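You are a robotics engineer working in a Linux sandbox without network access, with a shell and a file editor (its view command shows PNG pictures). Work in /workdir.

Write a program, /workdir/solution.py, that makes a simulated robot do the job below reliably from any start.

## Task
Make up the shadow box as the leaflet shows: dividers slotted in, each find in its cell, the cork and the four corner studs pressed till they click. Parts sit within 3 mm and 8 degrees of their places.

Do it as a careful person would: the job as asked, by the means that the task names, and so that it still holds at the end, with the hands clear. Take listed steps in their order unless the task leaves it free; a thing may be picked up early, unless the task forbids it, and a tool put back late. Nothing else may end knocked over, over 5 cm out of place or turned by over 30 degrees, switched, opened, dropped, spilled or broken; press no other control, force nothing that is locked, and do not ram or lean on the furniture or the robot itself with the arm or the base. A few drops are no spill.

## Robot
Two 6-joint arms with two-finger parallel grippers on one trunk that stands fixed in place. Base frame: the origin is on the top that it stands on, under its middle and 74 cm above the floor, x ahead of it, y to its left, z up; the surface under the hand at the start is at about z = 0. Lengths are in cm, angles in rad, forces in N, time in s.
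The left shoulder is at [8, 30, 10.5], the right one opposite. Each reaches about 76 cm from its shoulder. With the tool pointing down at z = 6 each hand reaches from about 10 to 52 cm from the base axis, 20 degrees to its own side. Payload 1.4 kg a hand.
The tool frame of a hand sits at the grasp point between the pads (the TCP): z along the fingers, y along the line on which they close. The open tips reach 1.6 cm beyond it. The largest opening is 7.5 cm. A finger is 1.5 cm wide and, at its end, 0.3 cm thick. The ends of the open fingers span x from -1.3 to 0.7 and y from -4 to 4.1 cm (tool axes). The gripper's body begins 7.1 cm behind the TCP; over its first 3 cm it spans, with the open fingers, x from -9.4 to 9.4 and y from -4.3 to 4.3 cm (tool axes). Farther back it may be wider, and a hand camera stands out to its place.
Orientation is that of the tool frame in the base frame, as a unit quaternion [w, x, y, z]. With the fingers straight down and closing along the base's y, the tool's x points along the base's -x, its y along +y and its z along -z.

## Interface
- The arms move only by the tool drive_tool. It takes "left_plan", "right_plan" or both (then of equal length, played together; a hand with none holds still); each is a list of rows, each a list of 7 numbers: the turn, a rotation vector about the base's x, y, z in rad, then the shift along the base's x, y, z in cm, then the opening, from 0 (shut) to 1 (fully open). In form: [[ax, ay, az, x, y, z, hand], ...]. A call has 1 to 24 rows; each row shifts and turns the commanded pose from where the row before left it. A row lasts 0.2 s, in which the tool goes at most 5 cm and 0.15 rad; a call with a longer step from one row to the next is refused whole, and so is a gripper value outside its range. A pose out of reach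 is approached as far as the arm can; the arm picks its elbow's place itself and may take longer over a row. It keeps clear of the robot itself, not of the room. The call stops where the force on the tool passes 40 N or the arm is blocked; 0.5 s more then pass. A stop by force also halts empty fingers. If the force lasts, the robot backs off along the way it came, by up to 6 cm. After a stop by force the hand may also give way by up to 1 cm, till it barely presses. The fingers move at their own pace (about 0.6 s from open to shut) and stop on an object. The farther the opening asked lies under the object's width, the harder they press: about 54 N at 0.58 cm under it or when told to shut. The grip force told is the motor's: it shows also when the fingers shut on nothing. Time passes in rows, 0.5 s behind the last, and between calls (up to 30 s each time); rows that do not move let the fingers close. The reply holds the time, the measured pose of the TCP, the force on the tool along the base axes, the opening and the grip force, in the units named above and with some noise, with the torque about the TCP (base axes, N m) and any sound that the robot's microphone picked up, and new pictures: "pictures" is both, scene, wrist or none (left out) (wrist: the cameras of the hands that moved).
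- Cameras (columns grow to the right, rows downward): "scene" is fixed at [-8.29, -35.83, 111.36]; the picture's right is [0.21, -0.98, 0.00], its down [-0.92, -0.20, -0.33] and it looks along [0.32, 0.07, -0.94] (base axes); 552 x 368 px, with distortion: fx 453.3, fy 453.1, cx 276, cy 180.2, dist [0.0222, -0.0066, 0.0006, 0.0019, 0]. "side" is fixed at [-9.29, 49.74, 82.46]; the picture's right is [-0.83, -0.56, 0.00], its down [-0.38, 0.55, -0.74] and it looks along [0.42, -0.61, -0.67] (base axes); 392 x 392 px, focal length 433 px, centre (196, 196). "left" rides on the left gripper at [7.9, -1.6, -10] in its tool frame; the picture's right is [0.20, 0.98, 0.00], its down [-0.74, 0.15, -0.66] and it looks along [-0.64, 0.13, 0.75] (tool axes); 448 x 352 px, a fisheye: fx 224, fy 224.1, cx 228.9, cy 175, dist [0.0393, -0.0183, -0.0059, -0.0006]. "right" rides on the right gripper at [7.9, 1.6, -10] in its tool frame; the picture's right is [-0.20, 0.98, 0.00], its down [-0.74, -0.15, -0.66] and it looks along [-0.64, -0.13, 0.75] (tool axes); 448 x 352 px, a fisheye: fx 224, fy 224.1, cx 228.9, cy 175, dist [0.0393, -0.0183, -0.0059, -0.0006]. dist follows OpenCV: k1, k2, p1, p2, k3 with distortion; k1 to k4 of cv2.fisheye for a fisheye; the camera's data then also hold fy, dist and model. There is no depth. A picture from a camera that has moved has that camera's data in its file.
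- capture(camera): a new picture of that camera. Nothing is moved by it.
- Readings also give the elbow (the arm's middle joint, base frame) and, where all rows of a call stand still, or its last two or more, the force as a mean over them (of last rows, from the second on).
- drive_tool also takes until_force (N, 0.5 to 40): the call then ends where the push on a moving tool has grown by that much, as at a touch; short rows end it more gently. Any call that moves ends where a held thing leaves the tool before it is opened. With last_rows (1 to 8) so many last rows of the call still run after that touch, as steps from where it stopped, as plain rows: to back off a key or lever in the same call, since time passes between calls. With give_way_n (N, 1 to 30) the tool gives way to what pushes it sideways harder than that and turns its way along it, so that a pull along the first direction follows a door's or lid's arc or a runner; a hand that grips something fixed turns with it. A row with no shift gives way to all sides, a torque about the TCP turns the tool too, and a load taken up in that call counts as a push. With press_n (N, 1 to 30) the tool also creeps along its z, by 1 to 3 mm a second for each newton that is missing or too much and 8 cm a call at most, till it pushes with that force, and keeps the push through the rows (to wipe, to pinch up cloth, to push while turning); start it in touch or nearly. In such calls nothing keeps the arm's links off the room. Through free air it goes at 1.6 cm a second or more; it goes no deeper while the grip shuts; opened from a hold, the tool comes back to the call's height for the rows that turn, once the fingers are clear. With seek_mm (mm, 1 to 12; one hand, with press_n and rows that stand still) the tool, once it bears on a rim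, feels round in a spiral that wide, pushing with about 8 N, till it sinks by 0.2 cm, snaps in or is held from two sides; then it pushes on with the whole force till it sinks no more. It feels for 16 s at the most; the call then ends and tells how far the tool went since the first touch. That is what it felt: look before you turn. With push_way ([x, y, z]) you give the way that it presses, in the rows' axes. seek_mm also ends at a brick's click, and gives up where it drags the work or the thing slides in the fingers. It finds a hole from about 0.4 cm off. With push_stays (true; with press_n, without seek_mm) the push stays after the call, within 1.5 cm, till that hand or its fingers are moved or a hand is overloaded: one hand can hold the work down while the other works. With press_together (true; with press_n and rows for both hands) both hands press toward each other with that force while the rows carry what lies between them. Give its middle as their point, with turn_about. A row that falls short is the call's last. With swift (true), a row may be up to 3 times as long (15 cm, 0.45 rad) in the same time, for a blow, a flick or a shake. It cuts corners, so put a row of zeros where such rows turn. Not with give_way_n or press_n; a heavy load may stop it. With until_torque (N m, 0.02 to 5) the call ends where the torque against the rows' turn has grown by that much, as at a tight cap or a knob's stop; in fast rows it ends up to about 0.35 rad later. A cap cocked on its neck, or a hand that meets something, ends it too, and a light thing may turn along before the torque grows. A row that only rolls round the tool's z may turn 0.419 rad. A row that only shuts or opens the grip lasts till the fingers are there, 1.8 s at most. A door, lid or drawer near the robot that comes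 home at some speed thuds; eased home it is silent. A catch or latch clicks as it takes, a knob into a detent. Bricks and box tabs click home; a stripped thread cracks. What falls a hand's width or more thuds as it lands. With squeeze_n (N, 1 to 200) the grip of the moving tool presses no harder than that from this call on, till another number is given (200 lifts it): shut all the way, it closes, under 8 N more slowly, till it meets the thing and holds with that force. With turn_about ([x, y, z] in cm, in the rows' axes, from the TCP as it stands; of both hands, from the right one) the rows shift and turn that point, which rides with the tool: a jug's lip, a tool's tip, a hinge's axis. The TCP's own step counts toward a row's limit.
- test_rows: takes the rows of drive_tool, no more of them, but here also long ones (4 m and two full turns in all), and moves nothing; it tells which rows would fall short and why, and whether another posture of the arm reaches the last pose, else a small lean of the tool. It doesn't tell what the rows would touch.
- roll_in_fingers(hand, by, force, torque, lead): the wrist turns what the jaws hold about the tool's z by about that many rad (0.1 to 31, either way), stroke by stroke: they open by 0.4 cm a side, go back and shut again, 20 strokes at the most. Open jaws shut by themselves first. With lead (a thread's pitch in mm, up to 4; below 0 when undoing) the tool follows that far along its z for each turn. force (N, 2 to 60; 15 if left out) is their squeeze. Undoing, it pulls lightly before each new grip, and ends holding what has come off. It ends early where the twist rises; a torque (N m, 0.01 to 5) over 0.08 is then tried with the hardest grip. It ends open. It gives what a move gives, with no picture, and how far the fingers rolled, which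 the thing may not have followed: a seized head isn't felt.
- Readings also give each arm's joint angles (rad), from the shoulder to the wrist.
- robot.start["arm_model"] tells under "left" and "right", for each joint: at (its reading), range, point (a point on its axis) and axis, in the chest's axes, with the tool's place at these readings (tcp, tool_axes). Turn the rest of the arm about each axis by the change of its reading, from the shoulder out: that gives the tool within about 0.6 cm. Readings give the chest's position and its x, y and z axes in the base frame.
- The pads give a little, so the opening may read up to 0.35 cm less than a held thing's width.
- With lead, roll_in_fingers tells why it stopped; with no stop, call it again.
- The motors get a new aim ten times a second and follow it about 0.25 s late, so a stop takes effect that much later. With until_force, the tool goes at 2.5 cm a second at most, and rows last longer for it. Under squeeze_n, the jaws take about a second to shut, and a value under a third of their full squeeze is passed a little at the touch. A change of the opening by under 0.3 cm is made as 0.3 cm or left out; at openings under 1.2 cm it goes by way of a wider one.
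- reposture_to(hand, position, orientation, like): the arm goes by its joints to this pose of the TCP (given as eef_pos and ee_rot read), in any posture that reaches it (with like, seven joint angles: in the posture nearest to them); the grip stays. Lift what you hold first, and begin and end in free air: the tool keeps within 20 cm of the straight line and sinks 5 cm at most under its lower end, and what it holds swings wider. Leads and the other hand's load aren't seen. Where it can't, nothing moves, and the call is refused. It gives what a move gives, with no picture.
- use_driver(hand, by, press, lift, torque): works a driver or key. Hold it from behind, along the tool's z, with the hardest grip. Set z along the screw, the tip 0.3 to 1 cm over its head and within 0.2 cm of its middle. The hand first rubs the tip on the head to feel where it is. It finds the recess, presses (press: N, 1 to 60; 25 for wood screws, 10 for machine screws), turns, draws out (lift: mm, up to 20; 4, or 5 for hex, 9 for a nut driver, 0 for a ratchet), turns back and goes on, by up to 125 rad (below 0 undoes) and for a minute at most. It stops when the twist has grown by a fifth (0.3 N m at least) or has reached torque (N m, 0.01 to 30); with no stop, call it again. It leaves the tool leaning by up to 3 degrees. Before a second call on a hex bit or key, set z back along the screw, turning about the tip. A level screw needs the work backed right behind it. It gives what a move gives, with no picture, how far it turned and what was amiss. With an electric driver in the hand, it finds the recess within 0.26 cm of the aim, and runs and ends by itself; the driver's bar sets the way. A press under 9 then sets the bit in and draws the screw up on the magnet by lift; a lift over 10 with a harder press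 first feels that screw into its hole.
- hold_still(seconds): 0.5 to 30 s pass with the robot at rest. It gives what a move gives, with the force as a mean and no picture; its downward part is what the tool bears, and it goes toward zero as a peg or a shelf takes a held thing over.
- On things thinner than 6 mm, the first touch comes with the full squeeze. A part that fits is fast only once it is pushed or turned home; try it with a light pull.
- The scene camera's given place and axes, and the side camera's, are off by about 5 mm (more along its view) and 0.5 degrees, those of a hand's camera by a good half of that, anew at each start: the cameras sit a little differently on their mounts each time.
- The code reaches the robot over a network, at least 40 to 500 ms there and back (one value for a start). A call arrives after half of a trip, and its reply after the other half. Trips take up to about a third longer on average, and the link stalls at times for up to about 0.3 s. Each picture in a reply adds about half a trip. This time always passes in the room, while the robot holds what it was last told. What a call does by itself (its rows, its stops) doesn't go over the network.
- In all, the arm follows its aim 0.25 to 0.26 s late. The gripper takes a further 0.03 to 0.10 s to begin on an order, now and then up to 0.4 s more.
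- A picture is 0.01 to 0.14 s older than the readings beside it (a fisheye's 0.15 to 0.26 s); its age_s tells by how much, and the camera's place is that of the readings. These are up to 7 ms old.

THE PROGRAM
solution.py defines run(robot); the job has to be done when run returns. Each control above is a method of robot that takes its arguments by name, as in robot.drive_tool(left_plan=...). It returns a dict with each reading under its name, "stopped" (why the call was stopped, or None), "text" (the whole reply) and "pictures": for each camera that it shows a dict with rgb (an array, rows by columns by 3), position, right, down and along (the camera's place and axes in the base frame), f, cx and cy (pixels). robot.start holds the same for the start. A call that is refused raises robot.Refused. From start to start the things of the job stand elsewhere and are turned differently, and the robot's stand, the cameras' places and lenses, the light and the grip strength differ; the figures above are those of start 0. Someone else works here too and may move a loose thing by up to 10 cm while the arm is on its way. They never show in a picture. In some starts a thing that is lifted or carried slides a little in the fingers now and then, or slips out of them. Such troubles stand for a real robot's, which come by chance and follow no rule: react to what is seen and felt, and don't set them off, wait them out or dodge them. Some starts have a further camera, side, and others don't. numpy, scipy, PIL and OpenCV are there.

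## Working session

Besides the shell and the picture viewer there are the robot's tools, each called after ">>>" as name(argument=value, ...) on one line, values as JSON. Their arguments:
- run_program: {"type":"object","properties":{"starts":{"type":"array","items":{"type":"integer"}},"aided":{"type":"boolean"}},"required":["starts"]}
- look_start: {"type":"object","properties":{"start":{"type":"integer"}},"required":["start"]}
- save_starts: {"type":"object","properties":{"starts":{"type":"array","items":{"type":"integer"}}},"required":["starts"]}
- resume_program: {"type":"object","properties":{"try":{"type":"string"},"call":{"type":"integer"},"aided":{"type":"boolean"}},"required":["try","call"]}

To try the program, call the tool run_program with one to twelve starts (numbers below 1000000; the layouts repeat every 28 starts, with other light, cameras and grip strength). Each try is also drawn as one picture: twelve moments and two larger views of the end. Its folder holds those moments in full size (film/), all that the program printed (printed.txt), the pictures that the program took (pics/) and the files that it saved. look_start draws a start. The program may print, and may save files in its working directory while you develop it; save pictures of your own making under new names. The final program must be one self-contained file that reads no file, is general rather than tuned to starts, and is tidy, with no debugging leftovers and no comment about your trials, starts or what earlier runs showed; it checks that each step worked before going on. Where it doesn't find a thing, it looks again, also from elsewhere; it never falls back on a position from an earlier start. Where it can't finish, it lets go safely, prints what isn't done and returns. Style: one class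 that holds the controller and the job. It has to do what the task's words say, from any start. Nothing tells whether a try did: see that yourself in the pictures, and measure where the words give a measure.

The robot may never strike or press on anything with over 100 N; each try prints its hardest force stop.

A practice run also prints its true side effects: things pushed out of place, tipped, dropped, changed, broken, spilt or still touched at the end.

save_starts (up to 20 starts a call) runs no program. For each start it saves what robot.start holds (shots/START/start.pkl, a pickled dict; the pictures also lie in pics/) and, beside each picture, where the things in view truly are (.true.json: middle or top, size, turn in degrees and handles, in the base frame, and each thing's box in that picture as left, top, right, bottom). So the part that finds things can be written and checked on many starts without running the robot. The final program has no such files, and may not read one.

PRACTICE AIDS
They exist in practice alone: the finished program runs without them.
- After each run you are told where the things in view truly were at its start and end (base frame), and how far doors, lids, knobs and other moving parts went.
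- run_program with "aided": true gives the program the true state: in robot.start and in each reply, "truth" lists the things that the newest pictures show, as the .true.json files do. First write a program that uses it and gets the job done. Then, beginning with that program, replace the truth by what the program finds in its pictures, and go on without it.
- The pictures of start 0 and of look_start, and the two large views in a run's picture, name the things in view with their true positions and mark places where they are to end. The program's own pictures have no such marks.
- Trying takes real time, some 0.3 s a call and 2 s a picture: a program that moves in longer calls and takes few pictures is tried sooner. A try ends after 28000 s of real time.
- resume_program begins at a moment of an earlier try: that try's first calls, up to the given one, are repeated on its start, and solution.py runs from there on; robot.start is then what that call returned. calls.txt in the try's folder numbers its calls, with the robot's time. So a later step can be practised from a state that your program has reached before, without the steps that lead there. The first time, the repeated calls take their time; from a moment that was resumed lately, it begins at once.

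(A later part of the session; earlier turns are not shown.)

```bash
cd /workdir; cat src/m_job.py
```

```text
# ------------------------------------------------------------------------------------ the controller

# The calibration state: per arm ten joint errors and the camera's [shift, turn] on its mount; then the box.
ERRORS = {"left": slice(0, 10), "right": slice(16, 26)}
MOUNT = {"left": slice(10, 16), "right": slice(26, 32)}
BOX_STATE = slice(32, 36)  # x, y, yaw, z
STATE_SPREAD = np.array(([0.03] * 6 + [0.015] * 4 + [0.2, 0.2, 0.45] + [0.005] * 3) * 2 + [1.5, 1.5, 0.06, 0.05])
ARM_NOISE = np.array([0.05] * 3 + [0.003] * 3)  # what the arm's model leaves unexplained, at the tool
CLEAR_HEIGHT = 5.2  # above everything that lies on the table
PARKED_HEIGHT = 40  # the least height of a parked tool
CARRY_HEIGHT = 5.9  # of a carried part's bottom
TAPS = np.array([(0, 0), (0, 0), (0.07, 0), (-0.07, 0), (0, 0.07), (0, -0.07), (0.14, 0), (-0.14, 0), (0.09, 0.09), (-0.09, -0.09),
                 (0.09, -0.09), (-0.09, 0.09)])  # where to try a seat, along the fingers' width and across it
BERTHS = np.array([(0, 2, 0, 0, 0), (0, 0, 0, 0, 0), (0, -1, -2.5, 0, 0)])  # the clearances on the way, from ample to scant
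BENDS = (-0.12, 1.85, 1.41), (0.1, 1.6, 1.2), (-0.05, 2.05, 1.41), (-0.35, 1.6, 0.9)  # of an arm that is drawn in
LEAST_ROOM = np.array([0.2, -2.8, -4.0, 0.2, 0.2])  # the clearances of a stance where there is no better one
UNREACHABLE = 100  # the cost of a stance that can't be taken
GLIMPSED, FOUND = 0.3, 0.5  # the least ratings of a part seen from afar and from near by


def cheapest(plans):
    return min(filter(None, plans), key=lambda plan: plan.cost, default=None)


class ShadowBoxJob:
    """Controls the two arms and does the job."""

    def __init__(self, robot):
        self.robot, self.reply = robot, robot.start
        self.aim = {hand: self.reading(hand) for hand in HANDS}
        self.grip = {hand: min(FULL_OPENING, self.reply[hand + "_opening"]) for hand in HANDS}
        self.state, self.covariance = np.zeros(len(STATE_SPREAD)), np.diag(STATE_SPREAD ** 2)
        self.lag = {hand: np.zeros(6) for hand in HANDS}  # how far the joints come to rest short of their aim
        self.adrift = set()  # the hands whose aim is unsure after a move that fell short
        self.held = None  # the part in the fingers, its hand and its pose in the tool's axes
        self.clicked = None  # whether the part taken last has clicked home or popped off again; None before either
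        self.lenses = {hand: lens_of(self.reply["pictures"][hand]) for hand in HANDS}
        self.views = []  # the latest pictures of all the table
        self.parts = [Record(kind=kind, pose=None, seat=None, confirmed=False, home=False) for kind in KINDS for _ in kind.goals]
        self.shunned = []  # (hand, joint angles, price) of stances that didn't work
        self.stances = {}  # those worked out for the plan in the making
        self.mirages = []  # (kind, spot) where a part seemed to be and wasn't
        self.leaflet = self.table = self.rack = None

    # ---- where things are

    def reading(self, hand):
        return pose_from_reading(self.reply[hand + "_eef_pos"], self.reply[hand + "_ee_rot"])

    def angles(self, hand):
        """The joint angles by the motors, worked out from the finer reading of the tool's pose."""
        q = joints_for(hand, self.reading(hand))
        return np.delete(self.reply[hand + "_joint angles"], 2) if q is None else q

    def links(self, hand, q=None, state=None):
        q, state = self.angles(hand) if q is None else q, self.state if state is None else state
        return forward(hand, q + joint_errors(state[ERRORS[hand]], q))

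    def tool(self, hand, q=None, state=None):
        """The true pose of the tool."""
        return self.links(hand, q, state)[3]

    def mount(self, hand, state=None):
        """The camera's pose in the tool's axes."""
        return nudged(CAMERA[hand], (self.state if state is None else state)[MOUNT[hand]])

    def camera(self, hand, q=None, state=None):
        return self.tool(hand, q, state) @ self.mount(hand, state)

    def box(self, state=None):
        return flat_pose(*(self.state if state is None else state)[BOX_STATE])

    def filled_box(self):
        contents = [(part.kind.solid, part.seat) for part in self.parts if part.seat is not None]
        return model(BOX.cones, BOX.blocks, [BOX.lines], contents=contents)

    def angles_for(self, hand, T):
        """The motor angles that truly bring the tool to this pose, or None."""
        q = joints_for(hand, T)
        if q is None:
            return None
        errors = self.state[ERRORS[hand]]
        return q - joint_errors(errors, q - joint_errors(errors, q))

    def place_of(self, part):
        """Where a part stands, loose or in the box; None while it is held or not found."""
        return part.pose if part.seat is None else self.box() @ part.seat

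    def in_box(self, where):
        return (abs(offset(self.box(), where)[:2]) < (BOX_LENGTH, BOX_WIDTH)).all()

    def obstacles(self, but=None):
        """The models and poses of what lies on the table."""
        found = [(BOX, self.box()), (RACK, self.rack), (FEET, np.eye(4))]
        found += [(part.kind.solid, self.place_of(part)) for part in self.parts if part is not but]
        return [(solid, where) for solid, where in found if where is not None]

    def gap_to_things(self, points, but=None):
        """Each point's distance from the nearest thing on the table, up to a few cm."""
        gaps = np.full(len(points), 6.0)
        for solid, where in self.obstacles(but):
            local = apply(inverse(where), points)
            if norm(local, axis=1).min() < solid.reach + 6:
                gaps = np.minimum(gaps, distance_to(solid, local))
        return gaps

    def clearances(self, hand, q, other_q=None, loaded=True):
        """The arm's least distances from the robot's body, the leaflet, the table's edge, the other arm and things below."""
        links = self.links(hand, q)
        arm = link_spheres(links)
        spheres = np.vstack([arm, finger_spheres(links)])
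        low = arm[arm[:, 2] - arm[:, 3] < CLEAR_HEIGHT]
        body = (body_gaps(links) + 2 * (np.arange(len(FIXED_SPHERES) + 5) >= len(FIXED_SPHERES))).min()
        if loaded and self.held and self.held.hand == hand:
            load = apply(links[3] @ self.held.pose, np.c_[np.linspace(-1, 1, 7) * self.held.part.kind.radius, np.zeros((7, 2))])
            spheres = np.vstack([spheres, np.c_[load + (0, 0, 1), np.ones(7)]])
            low = np.vstack([low, np.c_[load, np.full(7, 0.6)][load[:, 2] < CLEAR_HEIGHT]])
            body = min(body, sphere_gaps(spheres[-7:], FIXED_SPHERES).min())
        centres, radii = spheres[:, :3], spheres[:, 3]
        return np.array([body, (leaflet_gap(apply(inverse(self.leaflet), centres)) - radii).min() - 1.6,
                         ((self.table[:, 2] - centres[:, :2] @ self.table[:, :2].T).min(1) - radii).min(),
                         sphere_gaps(spheres, link_spheres(self.links(OTHER[hand], other_q))).min() - 1,
                         (np.minimum(low[:, 2], self.gap_to_things(low[:, :3])) - low[:, 3]).min() if len(low) else 6])

    # ---- moving

    def rows_through(self, hand, poses, step=4.9, turn_step=0.148):
        """The rows that lead from the hand's aim through these poses of its readings, and its aims before and after each.

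        The rows are rounded as the robot takes them, each making up for the one before.
        """
        rows, aims = [], [self.aim[hand]]
        for T in poses:
            count = int(max(norm(turn_of(T @ inverse(aims[-1]))) / turn_step, norm(T[:3, 3] - aims[-1][:3, 3]) / step)) + 1
            for left in range(count, 0, -1):
                aim = aims[-1]
                turn, shift = (turn_of(T @ inverse(aim)) / left).round(4), ((T[:3, 3] - aim[:3, 3]) / left).round(2)
                rows.append([*turn.tolist(), *shift.tolist(), self.grip[hand] / FULL_OPENING])
                aims.append(pose(aim[:3, 3] + shift, turn) @ shifted(aim, -aim[:3, 3]))
        return rows, aims

    def drive(self, hand, poses=(), grip=None, still=0, step=4.9, picture=False, **options):
        """Command the tool through these poses of its readings, at most step a row. Tells whether all rows ran."""
        self.grip[hand] = self.grip[hand] if grip is None else float(np.clip(grip, 0, FULL_OPENING))
        rows, aims = self.rows_through(hand, poses, step)
        rows += [[0.0] * 6 + [self.grip[hand] / FULL_OPENING]] * max(still, not rows)
        for first in range(0, len(rows), 24):
            shown = {"pictures": "wrist"} if picture and first + 24 >= len(rows) else {}
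            self.reply = self.robot.drive_tool(**{hand + "_plan": rows[first:first + 24]}, **shown, **options)
            for sound in re.findall(r"\b(snap|pop)\b", self.reply["text"]):
                self.clicked = sound == "snap"
            short = re.search(r"out of reach\D*(\d+)", self.reply["text"])
            if self.reply["stopped"] or short:
                by_rows = step < 1 and not self.reply["stopped"]
                self.aim[hand] = aims[:first + int(short[1])][-1] if by_rows else self.reading(hand)
                self.adrift.add(hand)
                return False
        self.aim[hand] = aims[-1]
        return True

    def anchor(self, hand):
        """In free air, have the robot aim at the pose in which the arm stands."""
        with contextlib.suppress(self.robot.Refused):
            self.reply = self.robot.reposture_to(hand=hand, position=self.reply[hand + "_eef_pos"], orientation=self.reply[hand + "_ee_rot"],
                                                 like=self.reply[hand + "_joint angles"])
        self.aim[hand], self.lag[hand] = self.reading(hand), np.zeros(6)
        self.adrift.discard(hand)

    def in_reach(self, hand, path):
        """Whether the robot would take the arm through these joint angles."""
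        some = [path[i] for i in np.unique(np.linspace(0, len(path) - 1, 24).round().astype(int))]
        rows, _ = self.rows_through(hand, [forward(hand, q)[3] for q in some], np.inf, np.inf)
        return "fall short" not in self.robot.test_rows(**{hand + "_plan": rows})["text"]

    def leg(self, hand, start, goal):
        """Joint angles, one set a row, that lead from start to goal with the tool's height changing evenly."""
        ends = [forward(hand, q)[3] for q in (start, goal)]
        probes = [forward(hand, start + (goal - start) * share)[3] for share in np.linspace(0, 1, 7)]
        steps = np.array([offset(a, b) for a, b in zip(probes, probes[1:])])
        count = int(6 * max(norm(steps[:, :3], axis=1).max() / 4, norm(steps[:, 3:], axis=1).max() / 0.14)) + 1
        shares = np.clip((np.arange(count + 1) + 0.5) / count, 0, 1)
        path = []
        for share in shares[:-1]:
            q = start + (goal - start) * share
            T = forward(hand, q)[3]
            dip = ends[0][2, 3] + (ends[1][2, 3] - ends[0][2, 3]) * share - T[2, 3]
            lifted = joints_for(hand, raised(T, dip)) if dip > 0 and T[2, 3] < 16 else q
            path.append(lifted if joint_margin(lifted) > 0.01 else q)
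        return path + [goal]

    def route(self, hand, start, goal, onward):
        """A clear path between two sets of joint angles, drawn in toward the shoulder where need be, or None."""
        def is_clear(q, berth):
            """Whether the arm is no nearer to anything than it has to be at the ends."""
            place = forward(hand, q)[3][:3, 3]
            needed = np.min([berth, *[gaps + 0.15 * np.maximum(berth, 0) * norm(place - end) for gaps, end in ends]], 0)
            return (self.clearances(hand, q) > needed - 0.3).all()

        ends = [(self.clearances(hand, q), forward(hand, q)[3][:3, 3]) for q in (start, goal)]
        detours = [[]] + [[np.r_[q[0], bend, np.pi / 2, q[5]] for q in stops] for bend in BENDS
                          for stops in ([(start + goal) / 2], [start], [goal], [start, goal])]
        refused = []
        for berth in BERTHS:
            for index, stops in enumerate(detours):
                path = [q for a, b in zip([start, *stops], [*stops, goal]) for q in self.leg(hand, a, b)]
                if index not in refused and all(is_clear(q, berth) for q in path):
                    if self.in_reach(hand, [*path, *onward]):
                        return path
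                    refused.append(index)
        return None

    def travel(self, hand, goal, onward=(), grip=None, **options):
        """Take the arm through free air to these joint angles, if it can go on to those onward. Tells whether it got there."""
        if hand in self.adrift:
            self.anchor(hand)
        if grip is not None and grip < self.grip[hand] - 0.3:
            self.drive(hand, grip=grip)
        path = self.route(hand, self.angles(hand), goal, onward)
        return path is not None and self.drive(hand, [forward(hand, q)[3] for q in path], grip, **options)

    def park(self, hand):
        """Fold the arm up out of the other's way."""
        if self.reading(hand)[2, 3] > PARKED_HEIGHT:
            return True
        return any(self.clearances(hand, q).min() > 0 and self.travel(hand, q)
                   for q in (PARKED + [azimuth, 0, 0, 0, 0, 0] for azimuth in (-0.3, 0, 0.4, -0.8)))

    def give(self, hand, q):
        """How far each joint gives way to a newton that pushes the fingertips up."""
        _, slope = linearised(lambda angles: apply(self.tool(hand, angles), (0, 0, TIP))[2:], q)
        return slope[0] / JOINT_STIFFNESS

    def glide(self, hand, T, push=0.0, **options):
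        """Move straight to a true pose of the tool, allowing for the joints' lag, and aim beyond it to push down there."""
        q = self.angles_for(hand, T)
        return q is not None and self.drive(hand, [forward(hand, q + self.lag[hand] - push * self.give(hand, q))[3]], **options)

    def settle(self, hand, T, tolerance, lever=0.0, upright=0.6, run_up=0.8):
        """Bring the tool to a true pose within tolerance, also at lever from it; a miss in height counts by upright.

        The joints' friction leaves them short by an amount that depends on their way, so each try comes down
        on the pose in the same way, with every joint moving, and corrects the aim by what the last one missed.
        """
        goal, above = self.angles_for(hand, T), self.angles_for(hand, raised(T, run_up))
        if goal is None or above is None:
            return False
        way = np.where(above - goal < -0.003, -1, 1) * np.maximum(abs(above - goal), 0.014)
        for attempt in range(5):
            aim = goal + self.lag[hand]
            if not self.drive(hand, [forward(hand, aim + way * share)[3] for share in (1, 1, 0.45, 0)], still=2):
                if self.reply["stopped"]:
                    return False
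                self.drive(hand, [forward(hand, aim)[3]], still=2)
                return norm(offset(T, self.tool(hand))[:3]) < 0.5 + tolerance
            here = self.tool(hand)
            miss = norm([*(here[:3, 3] - T[:3, 3]) * (1, 1, upright), lever * turn_of(here @ inverse(T))[2]])
            if self.reply[hand + "_force"][2] > 10 and miss > tolerance:
                break
            self.lag[hand] = np.clip(self.lag[hand] + (goal - self.angles(hand)) * (0.7 if attempt > 1 else 1), -0.03, 0.03)
            if miss < (tolerance * (1 + attempt / 4) if attempt < 4 else 0.5 + tolerance):
                return True
        self.lag[hand] = np.zeros(6)
        self.adrift.add(hand)
        return False

    # ---- looking

    def view_of(self, name, picture):
        """A picture with what is needed to measure in it."""
        hand = name if name in HANDS else None
        view = Record(hand=hand, image=picture["rgb"].astype(np.float32), lens=lens_of(picture), gripper=None)
        view.tones = colours(view.image)
        if hand:
            view.q = self.angles(hand)
            view.camera = self.camera(hand)
            view.gripper = inverse(self.mount(hand)), self.reply[hand + "_opening"]
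        else:
            view.camera = pose_from_axes(picture["position"], [picture[axis] for axis in ("right", "down", "along")])
        arms = [link_spheres(self.links(side))[~HAND_SPHERES | (side != hand)] for side in HANDS]
        view.clear = clear_pixels(view.lens, view.camera, np.vstack([FIXED_SPHERES, *arms]), view.gripper)
        return view

    def look(self, name):
        """A new picture, or the one that came with the last move."""
        pictures = self.reply.get("pictures") or {}
        picture = pictures.pop(name, None) or self.robot.capture(camera=name)["pictures"][name]
        return self.view_of(name, picture)

    def look_from(self, hand, q, grip=None, onward=()):
        """A picture from these joint angles, or None. At rest in free air, an aim that has strayed is set right."""
        if not self.travel(hand, q, onward, grip=grip, still=2, picture=True):
            return None
        view, strayed = self.look(hand), offset(self.aim[hand], self.reading(hand))
        if norm(strayed[:3]) > 0.8 or norm(strayed[3:]) > 0.04:
            self.anchor(hand)
        return view

    def viewpoints(self, hand, heights):
        """Joint angles all round the arm from which its camera looks down on the table."""
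        found = []
        side = -1 if hand == "left" else 1
        for azimuth in np.arange(-90, 106, 15) * DEG * side:
            for radius in (22, 29, 36, 42):
                place = SHOULDER[hand][:2] + radius * np.array([np.cos(azimuth), np.sin(azimuth)])
                for yaw, lean in ((0, 0), (-50, -10), (50, -10), (-95, -20), (95, -20)):
                    options = (self.angles_for(hand, tool_pose((*place, z), azimuth + yaw * DEG, lean * DEG)) for z in heights)
                    q = next((q for q in options if joint_margin(q) > 0.07), None)
                    if q is not None and self.clearances(hand, q).min() > 1.6 and guard_gap(q, FULL_OPENING) > 1:
                        found.append(q)
        return found

    def shows(self, camera, view, points):
        """How well a camera at this pose, masked like the view, shows each point: 0 (not) to 1 (near, from above)."""
        local = apply(inverse(camera), points)
        distance = norm(local, axis=1)
        visible = sample(view.clear, project(view.lens, local)[None])[0] > 200
        return visible * np.clip((camera[2, 3] / distance - 0.5) * 4, 0, 1) * np.clip((55 - distance) / 15, 0, 1)

    def blank_view(self, hand, opening=FULL_OPENING):
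        """The lens of a hand's camera and what the gripper leaves of its picture."""
        lens = self.lenses[hand]
        return Record(lens=lens, clear=clear_pixels(lens, np.eye(4), np.empty((0, 4)), (inverse(self.mount(hand)), opening)))

    def sweep(self, centre=None):
        """Picture all the table that the arms reach, or the part of it round a place. Returns the views."""
        spots = GRID[::3, ::3].reshape(-1, 2)
        spots = np.c_[spots, np.zeros(len(spots))]
        nearest = np.min([norm(spots[:, :2] - SHOULDER[hand][:2], axis=1) for hand in HANDS], 0)
        behind = apply(inverse(self.leaflet), spots)
        spots = spots[(nearest > 8) & (nearest < 64) & (spots[:, 0] > -4) & (behind[:, 0] < np.where(abs(behind[:, 1]) < 21, 0, 14))
                      & ((self.table[:, 2] - spots[:, :2] @ self.table[:, :2].T).min(1) > 5)]
        if centre is not None:
            spots = spots[norm(spots[:, :2] - centre[:2, 3], axis=1) < 14]
        options = []
        for hand in HANDS:
            blank = self.blank_view(hand)
            options += [(hand, q, self.shows(self.camera(hand, q), blank, spots)) for q in self.viewpoints(hand, (14.5, 13, 11))]
        wanted, chosen = np.ones(len(spots)), []
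        while options and len(chosen) < 14:
            best = max(options, key=lambda option: option[2] @ wanted)
            if best[2] @ wanted < min(10, len(spots) / 20):
                break
            chosen.append(best)
            wanted *= 1 - 0.9 * best[2]
        lower_first = sorted(HANDS, key=lambda hand: self.reading(hand)[2, 3] > PARKED_HEIGHT)
        return [view for hand in lower_first for view in self.tour(hand, [q for side, q, _ in chosen if side == hand])]

    def tour(self, hand, stops):
        """Pictures from each of these joint angles, the nearest first."""
        views, stops = [], list(stops)
        if stops:
            self.park(OTHER[hand])
        while stops:
            stops.sort(key=lambda q: norm(q - self.angles(hand)))
            views.append(self.look_from(hand, stops.pop(0), FULL_OPENING))
        return [view for view in views if view]

    # ---- calibration

    def learn(self, clues):
        self.state, self.covariance = estimate(self.state, self.covariance, clues, self.state)

    def finger_clue(self, hand):
        """Where the camera sits on its mount, from the open fingers, which stand still in its pictures."""
        views = [view for view in self.views if view.hand == hand and view.gripper[1] > FULL_OPENING - 0.1]
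        image = np.median([view.image for view in views], 0)
        steady = Record(image=image, lens=views[0].lens, clear=np.full(image.shape[:2], 255, np.uint8))
        found = fit(steady, OPEN_FINGERS, inverse(CAMERA[hand]), [0.3] * 3 + [0.005] * 3, (8, 6, 4, 3, 2, 1.5))
        trust = found.information * (found.share > 0.6)
        return lambda state: offset(found.pose, inverse(self.mount(hand, state))), trust

    def fit_box(self, view, others=(), flipped=False):
        """Fit the box in a hand's picture. The result also holds the clue that this gives on the state."""
        def expected(state):
            return inverse(self.camera(view.hand, view.q, state)) @ self.box(state)

        guess = expected(self.state)
        _, J = linearised(lambda state: offset(guess, expected(state)), self.state)
        from_tool = inverse(self.tool(view.hand, view.q)) @ self.box()
        _, K = linearised(lambda step: offset(from_tool, nudged(np.eye(4), step) @ from_tool), np.zeros(6))
        noise = K @ np.diag(ARM_NOISE ** 2) @ K.T
        spread = J @ self.covariance @ J.T + noise
        doubt = np.sqrt(np.trace(spread[:3, :3]) + 100 * np.trace(spread[3:, 3:]))
        guess, fits = guess @ flat_pose(0, 0, np.pi * flipped), []
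        solid = self.filled_box()
        draws = np.random.default_rng(0).multivariate_normal(np.zeros(6), spread, int(6 * np.sqrt(spread[2, 2]))) * 1.3
        for step in [np.zeros(6), *draws, *-draws]:
            starts = scan(view, solid, nudged(guess, step), min(11, 2 * doubt), np.arange(-10, 11, 2.5) * DEG, 0.4) if doubt > 0.5 else []
            fits += [fit(view, solid, guess, spread * 4, (8, 8, 6, 6, 5, 4, 3, 2, 1.5), start, others)
                     for start in starts[:2 if fits else 1 + round(doubt)] or [guess]]
            found = max(fits, key=lambda each: each.count * each.share)
            if found.share > 0.55 or doubt < 1.5:
                break
        trust = np.linalg.inv(np.linalg.inv(found.information + 1e-3 * np.eye(6)) * 4 + noise)
        found.clue = lambda state: offset(found.pose, expected(state)), trust
        found.good = found.share > 0.55 and found.count > 70
        return found

    def box_views(self, hand, count):
        """Joint angles, unlike each other, from which the hand's camera sees much of the box."""
        points = apply(self.box(), CELL_POINTS)
        blank = self.blank_view(hand)
        options = [(self.shows(camera, blank, points).mean() * min(1.0, 26 / norm(camera[:3, 3] - points.mean(0))), q)
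                   for q in self.viewpoints(hand, (9, 7.5)) for camera in [self.camera(hand, q)]]
        chosen = []
        while options and len(chosen) < count:
            chosen.append(max(options, key=lambda o: o[0] * min([1.5] + [norm(o[1] - q) for q in chosen]) ** 0.5)[1])
        return chosen

    def calibrate(self, close):
        """Work out each arm's errors and the box's pose from pictures of the fingers and of the box, close ones first.

        Tells whether the box stood still from the first close view to the last and both hands saw it well.
        """
        box = find_box(close)
        mean, covariance = np.r_[np.zeros(BOX_STATE.start), box[:2, 3], yaw_of(box), 0], np.diag(STATE_SPREAD ** 2)
        fingers = [self.finger_clue(hand) for hand in HANDS]
        self.state, self.covariance = estimate(mean, covariance, fingers, mean)
        if sum(self.fit_box(view, flipped=True).count - self.fit_box(view).count for view in self.best_of_box(close)[:4]) > 0:
            mean[BOX_STATE][2] += np.pi
            self.state[BOX_STATE][2] += np.pi
        clues = {}
        for view in self.best_of_box(close) * 2 + self.best_of_box([view for view in self.views if view.hand]):
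            found = None if id(view) in clues else self.fit_box(view)
            if found and found.good and (any(view is each for each in close) or surprise(found.clue, self.state) < 150):
                clues[id(view)] = found.clue
                self.state, self.covariance = estimate(mean, covariance, fingers + list(clues.values()), self.state)
        for view in self.views:
            if view.hand:
                view.camera = self.camera(view.hand, view.q)
        agreeing = [id(view) in clues and surprise(clues[id(view)], self.state) < 60 for view in close]
        return agreeing[0] and agreeing[-1] and {view.hand for view, good in zip(close, agreeing) if good} == set(HANDS)

    def best_of_box(self, views):
        """The views that show a fair part of the box, the best first."""
        points = apply(self.box(), CELL_POINTS)
        rated = [(self.shows(view.camera, view, points).mean(), view) for view in views]
        return [view for share, view in sorted(rated, key=lambda pair: -pair[0]) if share > 0.2]

    def map_room(self):
        self.leaflet = find_leaflet(self.views)
        self.table = table_edge(self.views)

    def survey(self):
        """Find the leaflet, the table, the box and the parts, and calibrate both arms."""
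        self.views = [self.look(name) for name in list(self.reply["pictures"])]
        self.map_room()
        box = find_box(self.views)
        self.state[BOX_STATE] = *box[:2, 3], yaw_of(box), 0
        self.views += self.sweep()
        box = find_box(self.views)
        self.state[BOX_STATE] = *box[:2, 3], yaw_of(box), 0
        for _ in range(3):
            right, left = (self.box_views(hand, 4) for hand in ("right", "left"))
            close = self.tour("right", right[:1]) + self.tour("right", right[1:]) + self.tour("left", left) + self.tour("right", right[:1])
            self.views += close
            if self.calibrate(close):
                break
        self.map_room()
        self.views = [view for view in self.views if view.hand]
        self.rack = find_rack(self.views, self.open_table(GRID, 4))
        self.take_stock(self.views)
```

```bash
cd /workdir; cat tools/replay.py; cat /tmp/w/t14.py; cat tools/lg.sh; cat tools/sol_forced.py; ls runs/033_start165 | head -40; tools/lg.sh 033_start165 385 440 170 | head -70
```

```text
# helpers to look at recorded runs with the job's state from the snapshots
from dev import *
import glob,re
def snaps(run): return sorted((int(re.search(r'snap_(\d+)',f).group(1)),f) for f in glob.glob(f'/workdir/runs/{run}/snap_*'))
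_C={}
def calls_of(run):
    if run not in _C: _C.clear(); _C[run]=calls(f'/workdir/runs/{run}/calls.pkl')
    return _C[run]
def job_at(run,n,after=False):
    C=calls_of(run); S=snaps(run); f=([f for m,f in S if m>=n] or [S[-1][1]])[0] if after else [f for m,f in S if m<n][-1]
    job=ShadowBoxJob(Record(start=C[0][2])); d=pickle.load(open(f,'rb')); job.__dict__.update(d)
    for p in job.parts:
        k=[k for k in KINDS if k.name==p.kind.name][0]
        if p.seat is not None: p.seat=min(k.goals,key=lambda g:norm(g[:2,3]-p.seat[:2,3]))
        p.kind=k
    if job.held and isinstance(job.held.part,int): job.held.part=job.parts[job.held.part]
    return job
def view_at(job,run,n):
    C=calls_of(run); m=n
    while 'time' not in C[m][2]: m-=1
    job.reply=C[m][2]
    while not C[n][2].get('pictures'): n-=1
    name,p=list(C[n][2]['pictures'].items())[0]; return job.view_of(name,p)
def log_of(run):
    out=[]; kind=hand=None
    for l in open(f'/workdir/runs/{run}/log.txt'):
        m=re.match(r'#(\d+) t\d+ +(.*)',l)
        if not m: continue
        p=re.match(r'PLAN (.*) (left|right) lean',m.group(2))
        if p: kind=[k for k in KINDS if k.name==p.group(1)][0]; hand=p.group(2)
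        out.append((int(m.group(1)),m.group(2),kind,hand))
    return out
def fits_of(run): return calls(f'/workdir/runs/{run}/fits.pkl')
import sys; sys.path.insert(0,'/workdir/tools')
from replay import *
np.set_printoptions(precision=2,suppress=True,linewidth=150)
run='032_start177'; job=job_at(run,493); C=calls_of(run)
for n in (497,498,499,502,503):
    job.reply=C[n][2]; q=job.angles('left'); print(n,q,'%.2f'%guard_gap(q,job.reply['left_opening']),['%.2f'%guard_gap(q-p*job.give('left',q),1.2) for p in (6,12,22)],'open %.2f'%guard_gap(q,3.2))
job.reply=C[494][2]; part=job.held.part; st=job.stance_with_load(job.box()@job.free_seats(part.kind)[0]); print(st.cost,st.ends[0],st.opening)
job.held=None; job.stances={}; part.seat=job.free_seats(part.kind)[0]; W=job.place_of(part); print(W[:3,3])
for g in GRIPS['corner stud']:
    for h in HANDS:
        s=job.stance(h,part,W,g)
        if s: print(h,'lean %.0f'%(np.arcsin(g.pose[0,2])/DEG),'price %.1f cost %.1f gap %.1f'%(g.price,s.cost,guard_gap(s.ends[0],s.opening)),end=' | ')
#!/bin/bash
# lg.sh RUN from to
awk -v a=$2 -v b=$3 '{n=substr($1,2)+0; if (n>=a && n<=b) print}' /workdir/runs/$1/log.txt | cut -c1-${4:-130}
import sys; sys.path.insert(0,'/workdir/tools')
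from devjob import *
import resource,traceback
class Forced(Dev):
    """exercises the repairs: one long and one short divider count as unseen, the cork and one stud are not pressed at first"""
    done=set()
    def inspect(s,parts,hand):
        super().inspect(parts,hand); p=parts[0]
        if len(parts)==1 and p.kind.racked and p.kind.name not in s.done and (p.kind.radius>10 or len(s.free_seats(p.kind))==1):
            s.done.add(p.kind.name); p.confirmed=False; s.log('FORCED unseen')
    def press(s,touch,hard=True):
        if s.held.part.seat is None and s.held.part.kind.name not in s.done: return s.glide(s.held.hand,raised(touch,-0.3),3,step=0.6,still=1)
        super().press(touch,hard)
    def mend(s,part):
        if part.kind.pressed: s.done.add(part.kind.name)
        super().mend(part)
def run(robot):
    job=(Forced if int(os.getcwd().split('start')[-1]) in FORCED else Dev)(Rec(robot)); job.patience=16; job.limit=2400; job.log(SOURCE)
    for stage in (job.make_up,job.wind_up):
        try: stage()
        except Abort: print('aborted'); job.patience=999
        except Exception as e: job.log('EXC',traceback.format_exc()); print('EXC',repr(e)[:100])
    m=[p.kind.name for p in job.parts if p.seat is None]; print('missing',len(m),m[:1],'unseen',[p.kind.name for p in job.parts if p.seat is not None and not p.confirmed],'loose',[p.kind.name for p in job.parts if p.seat is not None and not p.home])
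FORCED=(178,179,181)
calls.pkl
calls.txt
film
film.png
fits.pkl
log.txt
pics
printed.txt
snap_104_close.pkl
snap_117_plan.pkl
snap_124_close.pkl
snap_142_plan.pkl
snap_149_close.pkl
snap_178_plan.pkl
snap_188_close.pkl
snap_201_plan.pkl
snap_210_close.pkl
snap_226_plan.pkl
snap_239_close.pkl
snap_256_plan.pkl
snap_262_close.pkl
snap_273_plan.pkl
snap_282_close.pkl
snap_296_plan.pkl
snap_304_close.pkl
snap_316_plan.pkl
snap_329_close.pkl
snap_342_plan.pkl
snap_352_close.pkl
snap_363_plan.pkl
snap_369_close.pkl
snap_382_plan.pkl
snap_393_close.pkl
snap_395_plan.pkl
snap_403_plan.pkl
snap_427_plan.pkl
snap_427_stock.pkl
snap_452_plan.pkl
snap_452_stock.pkl
snap_476_plan.pkl
#387 t822  measure mask 0.78 [-0.14 0.33 0.17 -0.01]
#388 t825  settle True n 1 err [0.02 0.02 0.33] 
#389 t827  glide feel_table  err [0.03 0.06 0.66] F [-0 -3 4] 
#389 t827  table 0.11
#392 t834  settle True n 3 err [0.05 -0.01 -0.05] 
#393 t837  close False 0.0 8.8 
#395 t840  glide rise  err [-0.03 -0.11 -0.84] F [0 -0 -3] 
#395 t840 pick False
#395 t840 PLAN mask right lean 38  cost 6.5 w3.1/5.1 lead 0 gap 2.0 from [12 11] to [36 15] 
#397 t844  measure mask 0.01 [1.33 0.87 -0.01 -1.75]
#397 t844 LOOK_AGAIN
#403 t865   look_again -> None 
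#403 t865 pick False
#403 t865 PLAN None
#403 t865 LOOK_EVERYWHERE
#427 t916 STOCK missing []
#427 t916   look_everywhere -> None 
#427 t916 PLAN None
#427 t916 LOOK_EVERYWHERE
```

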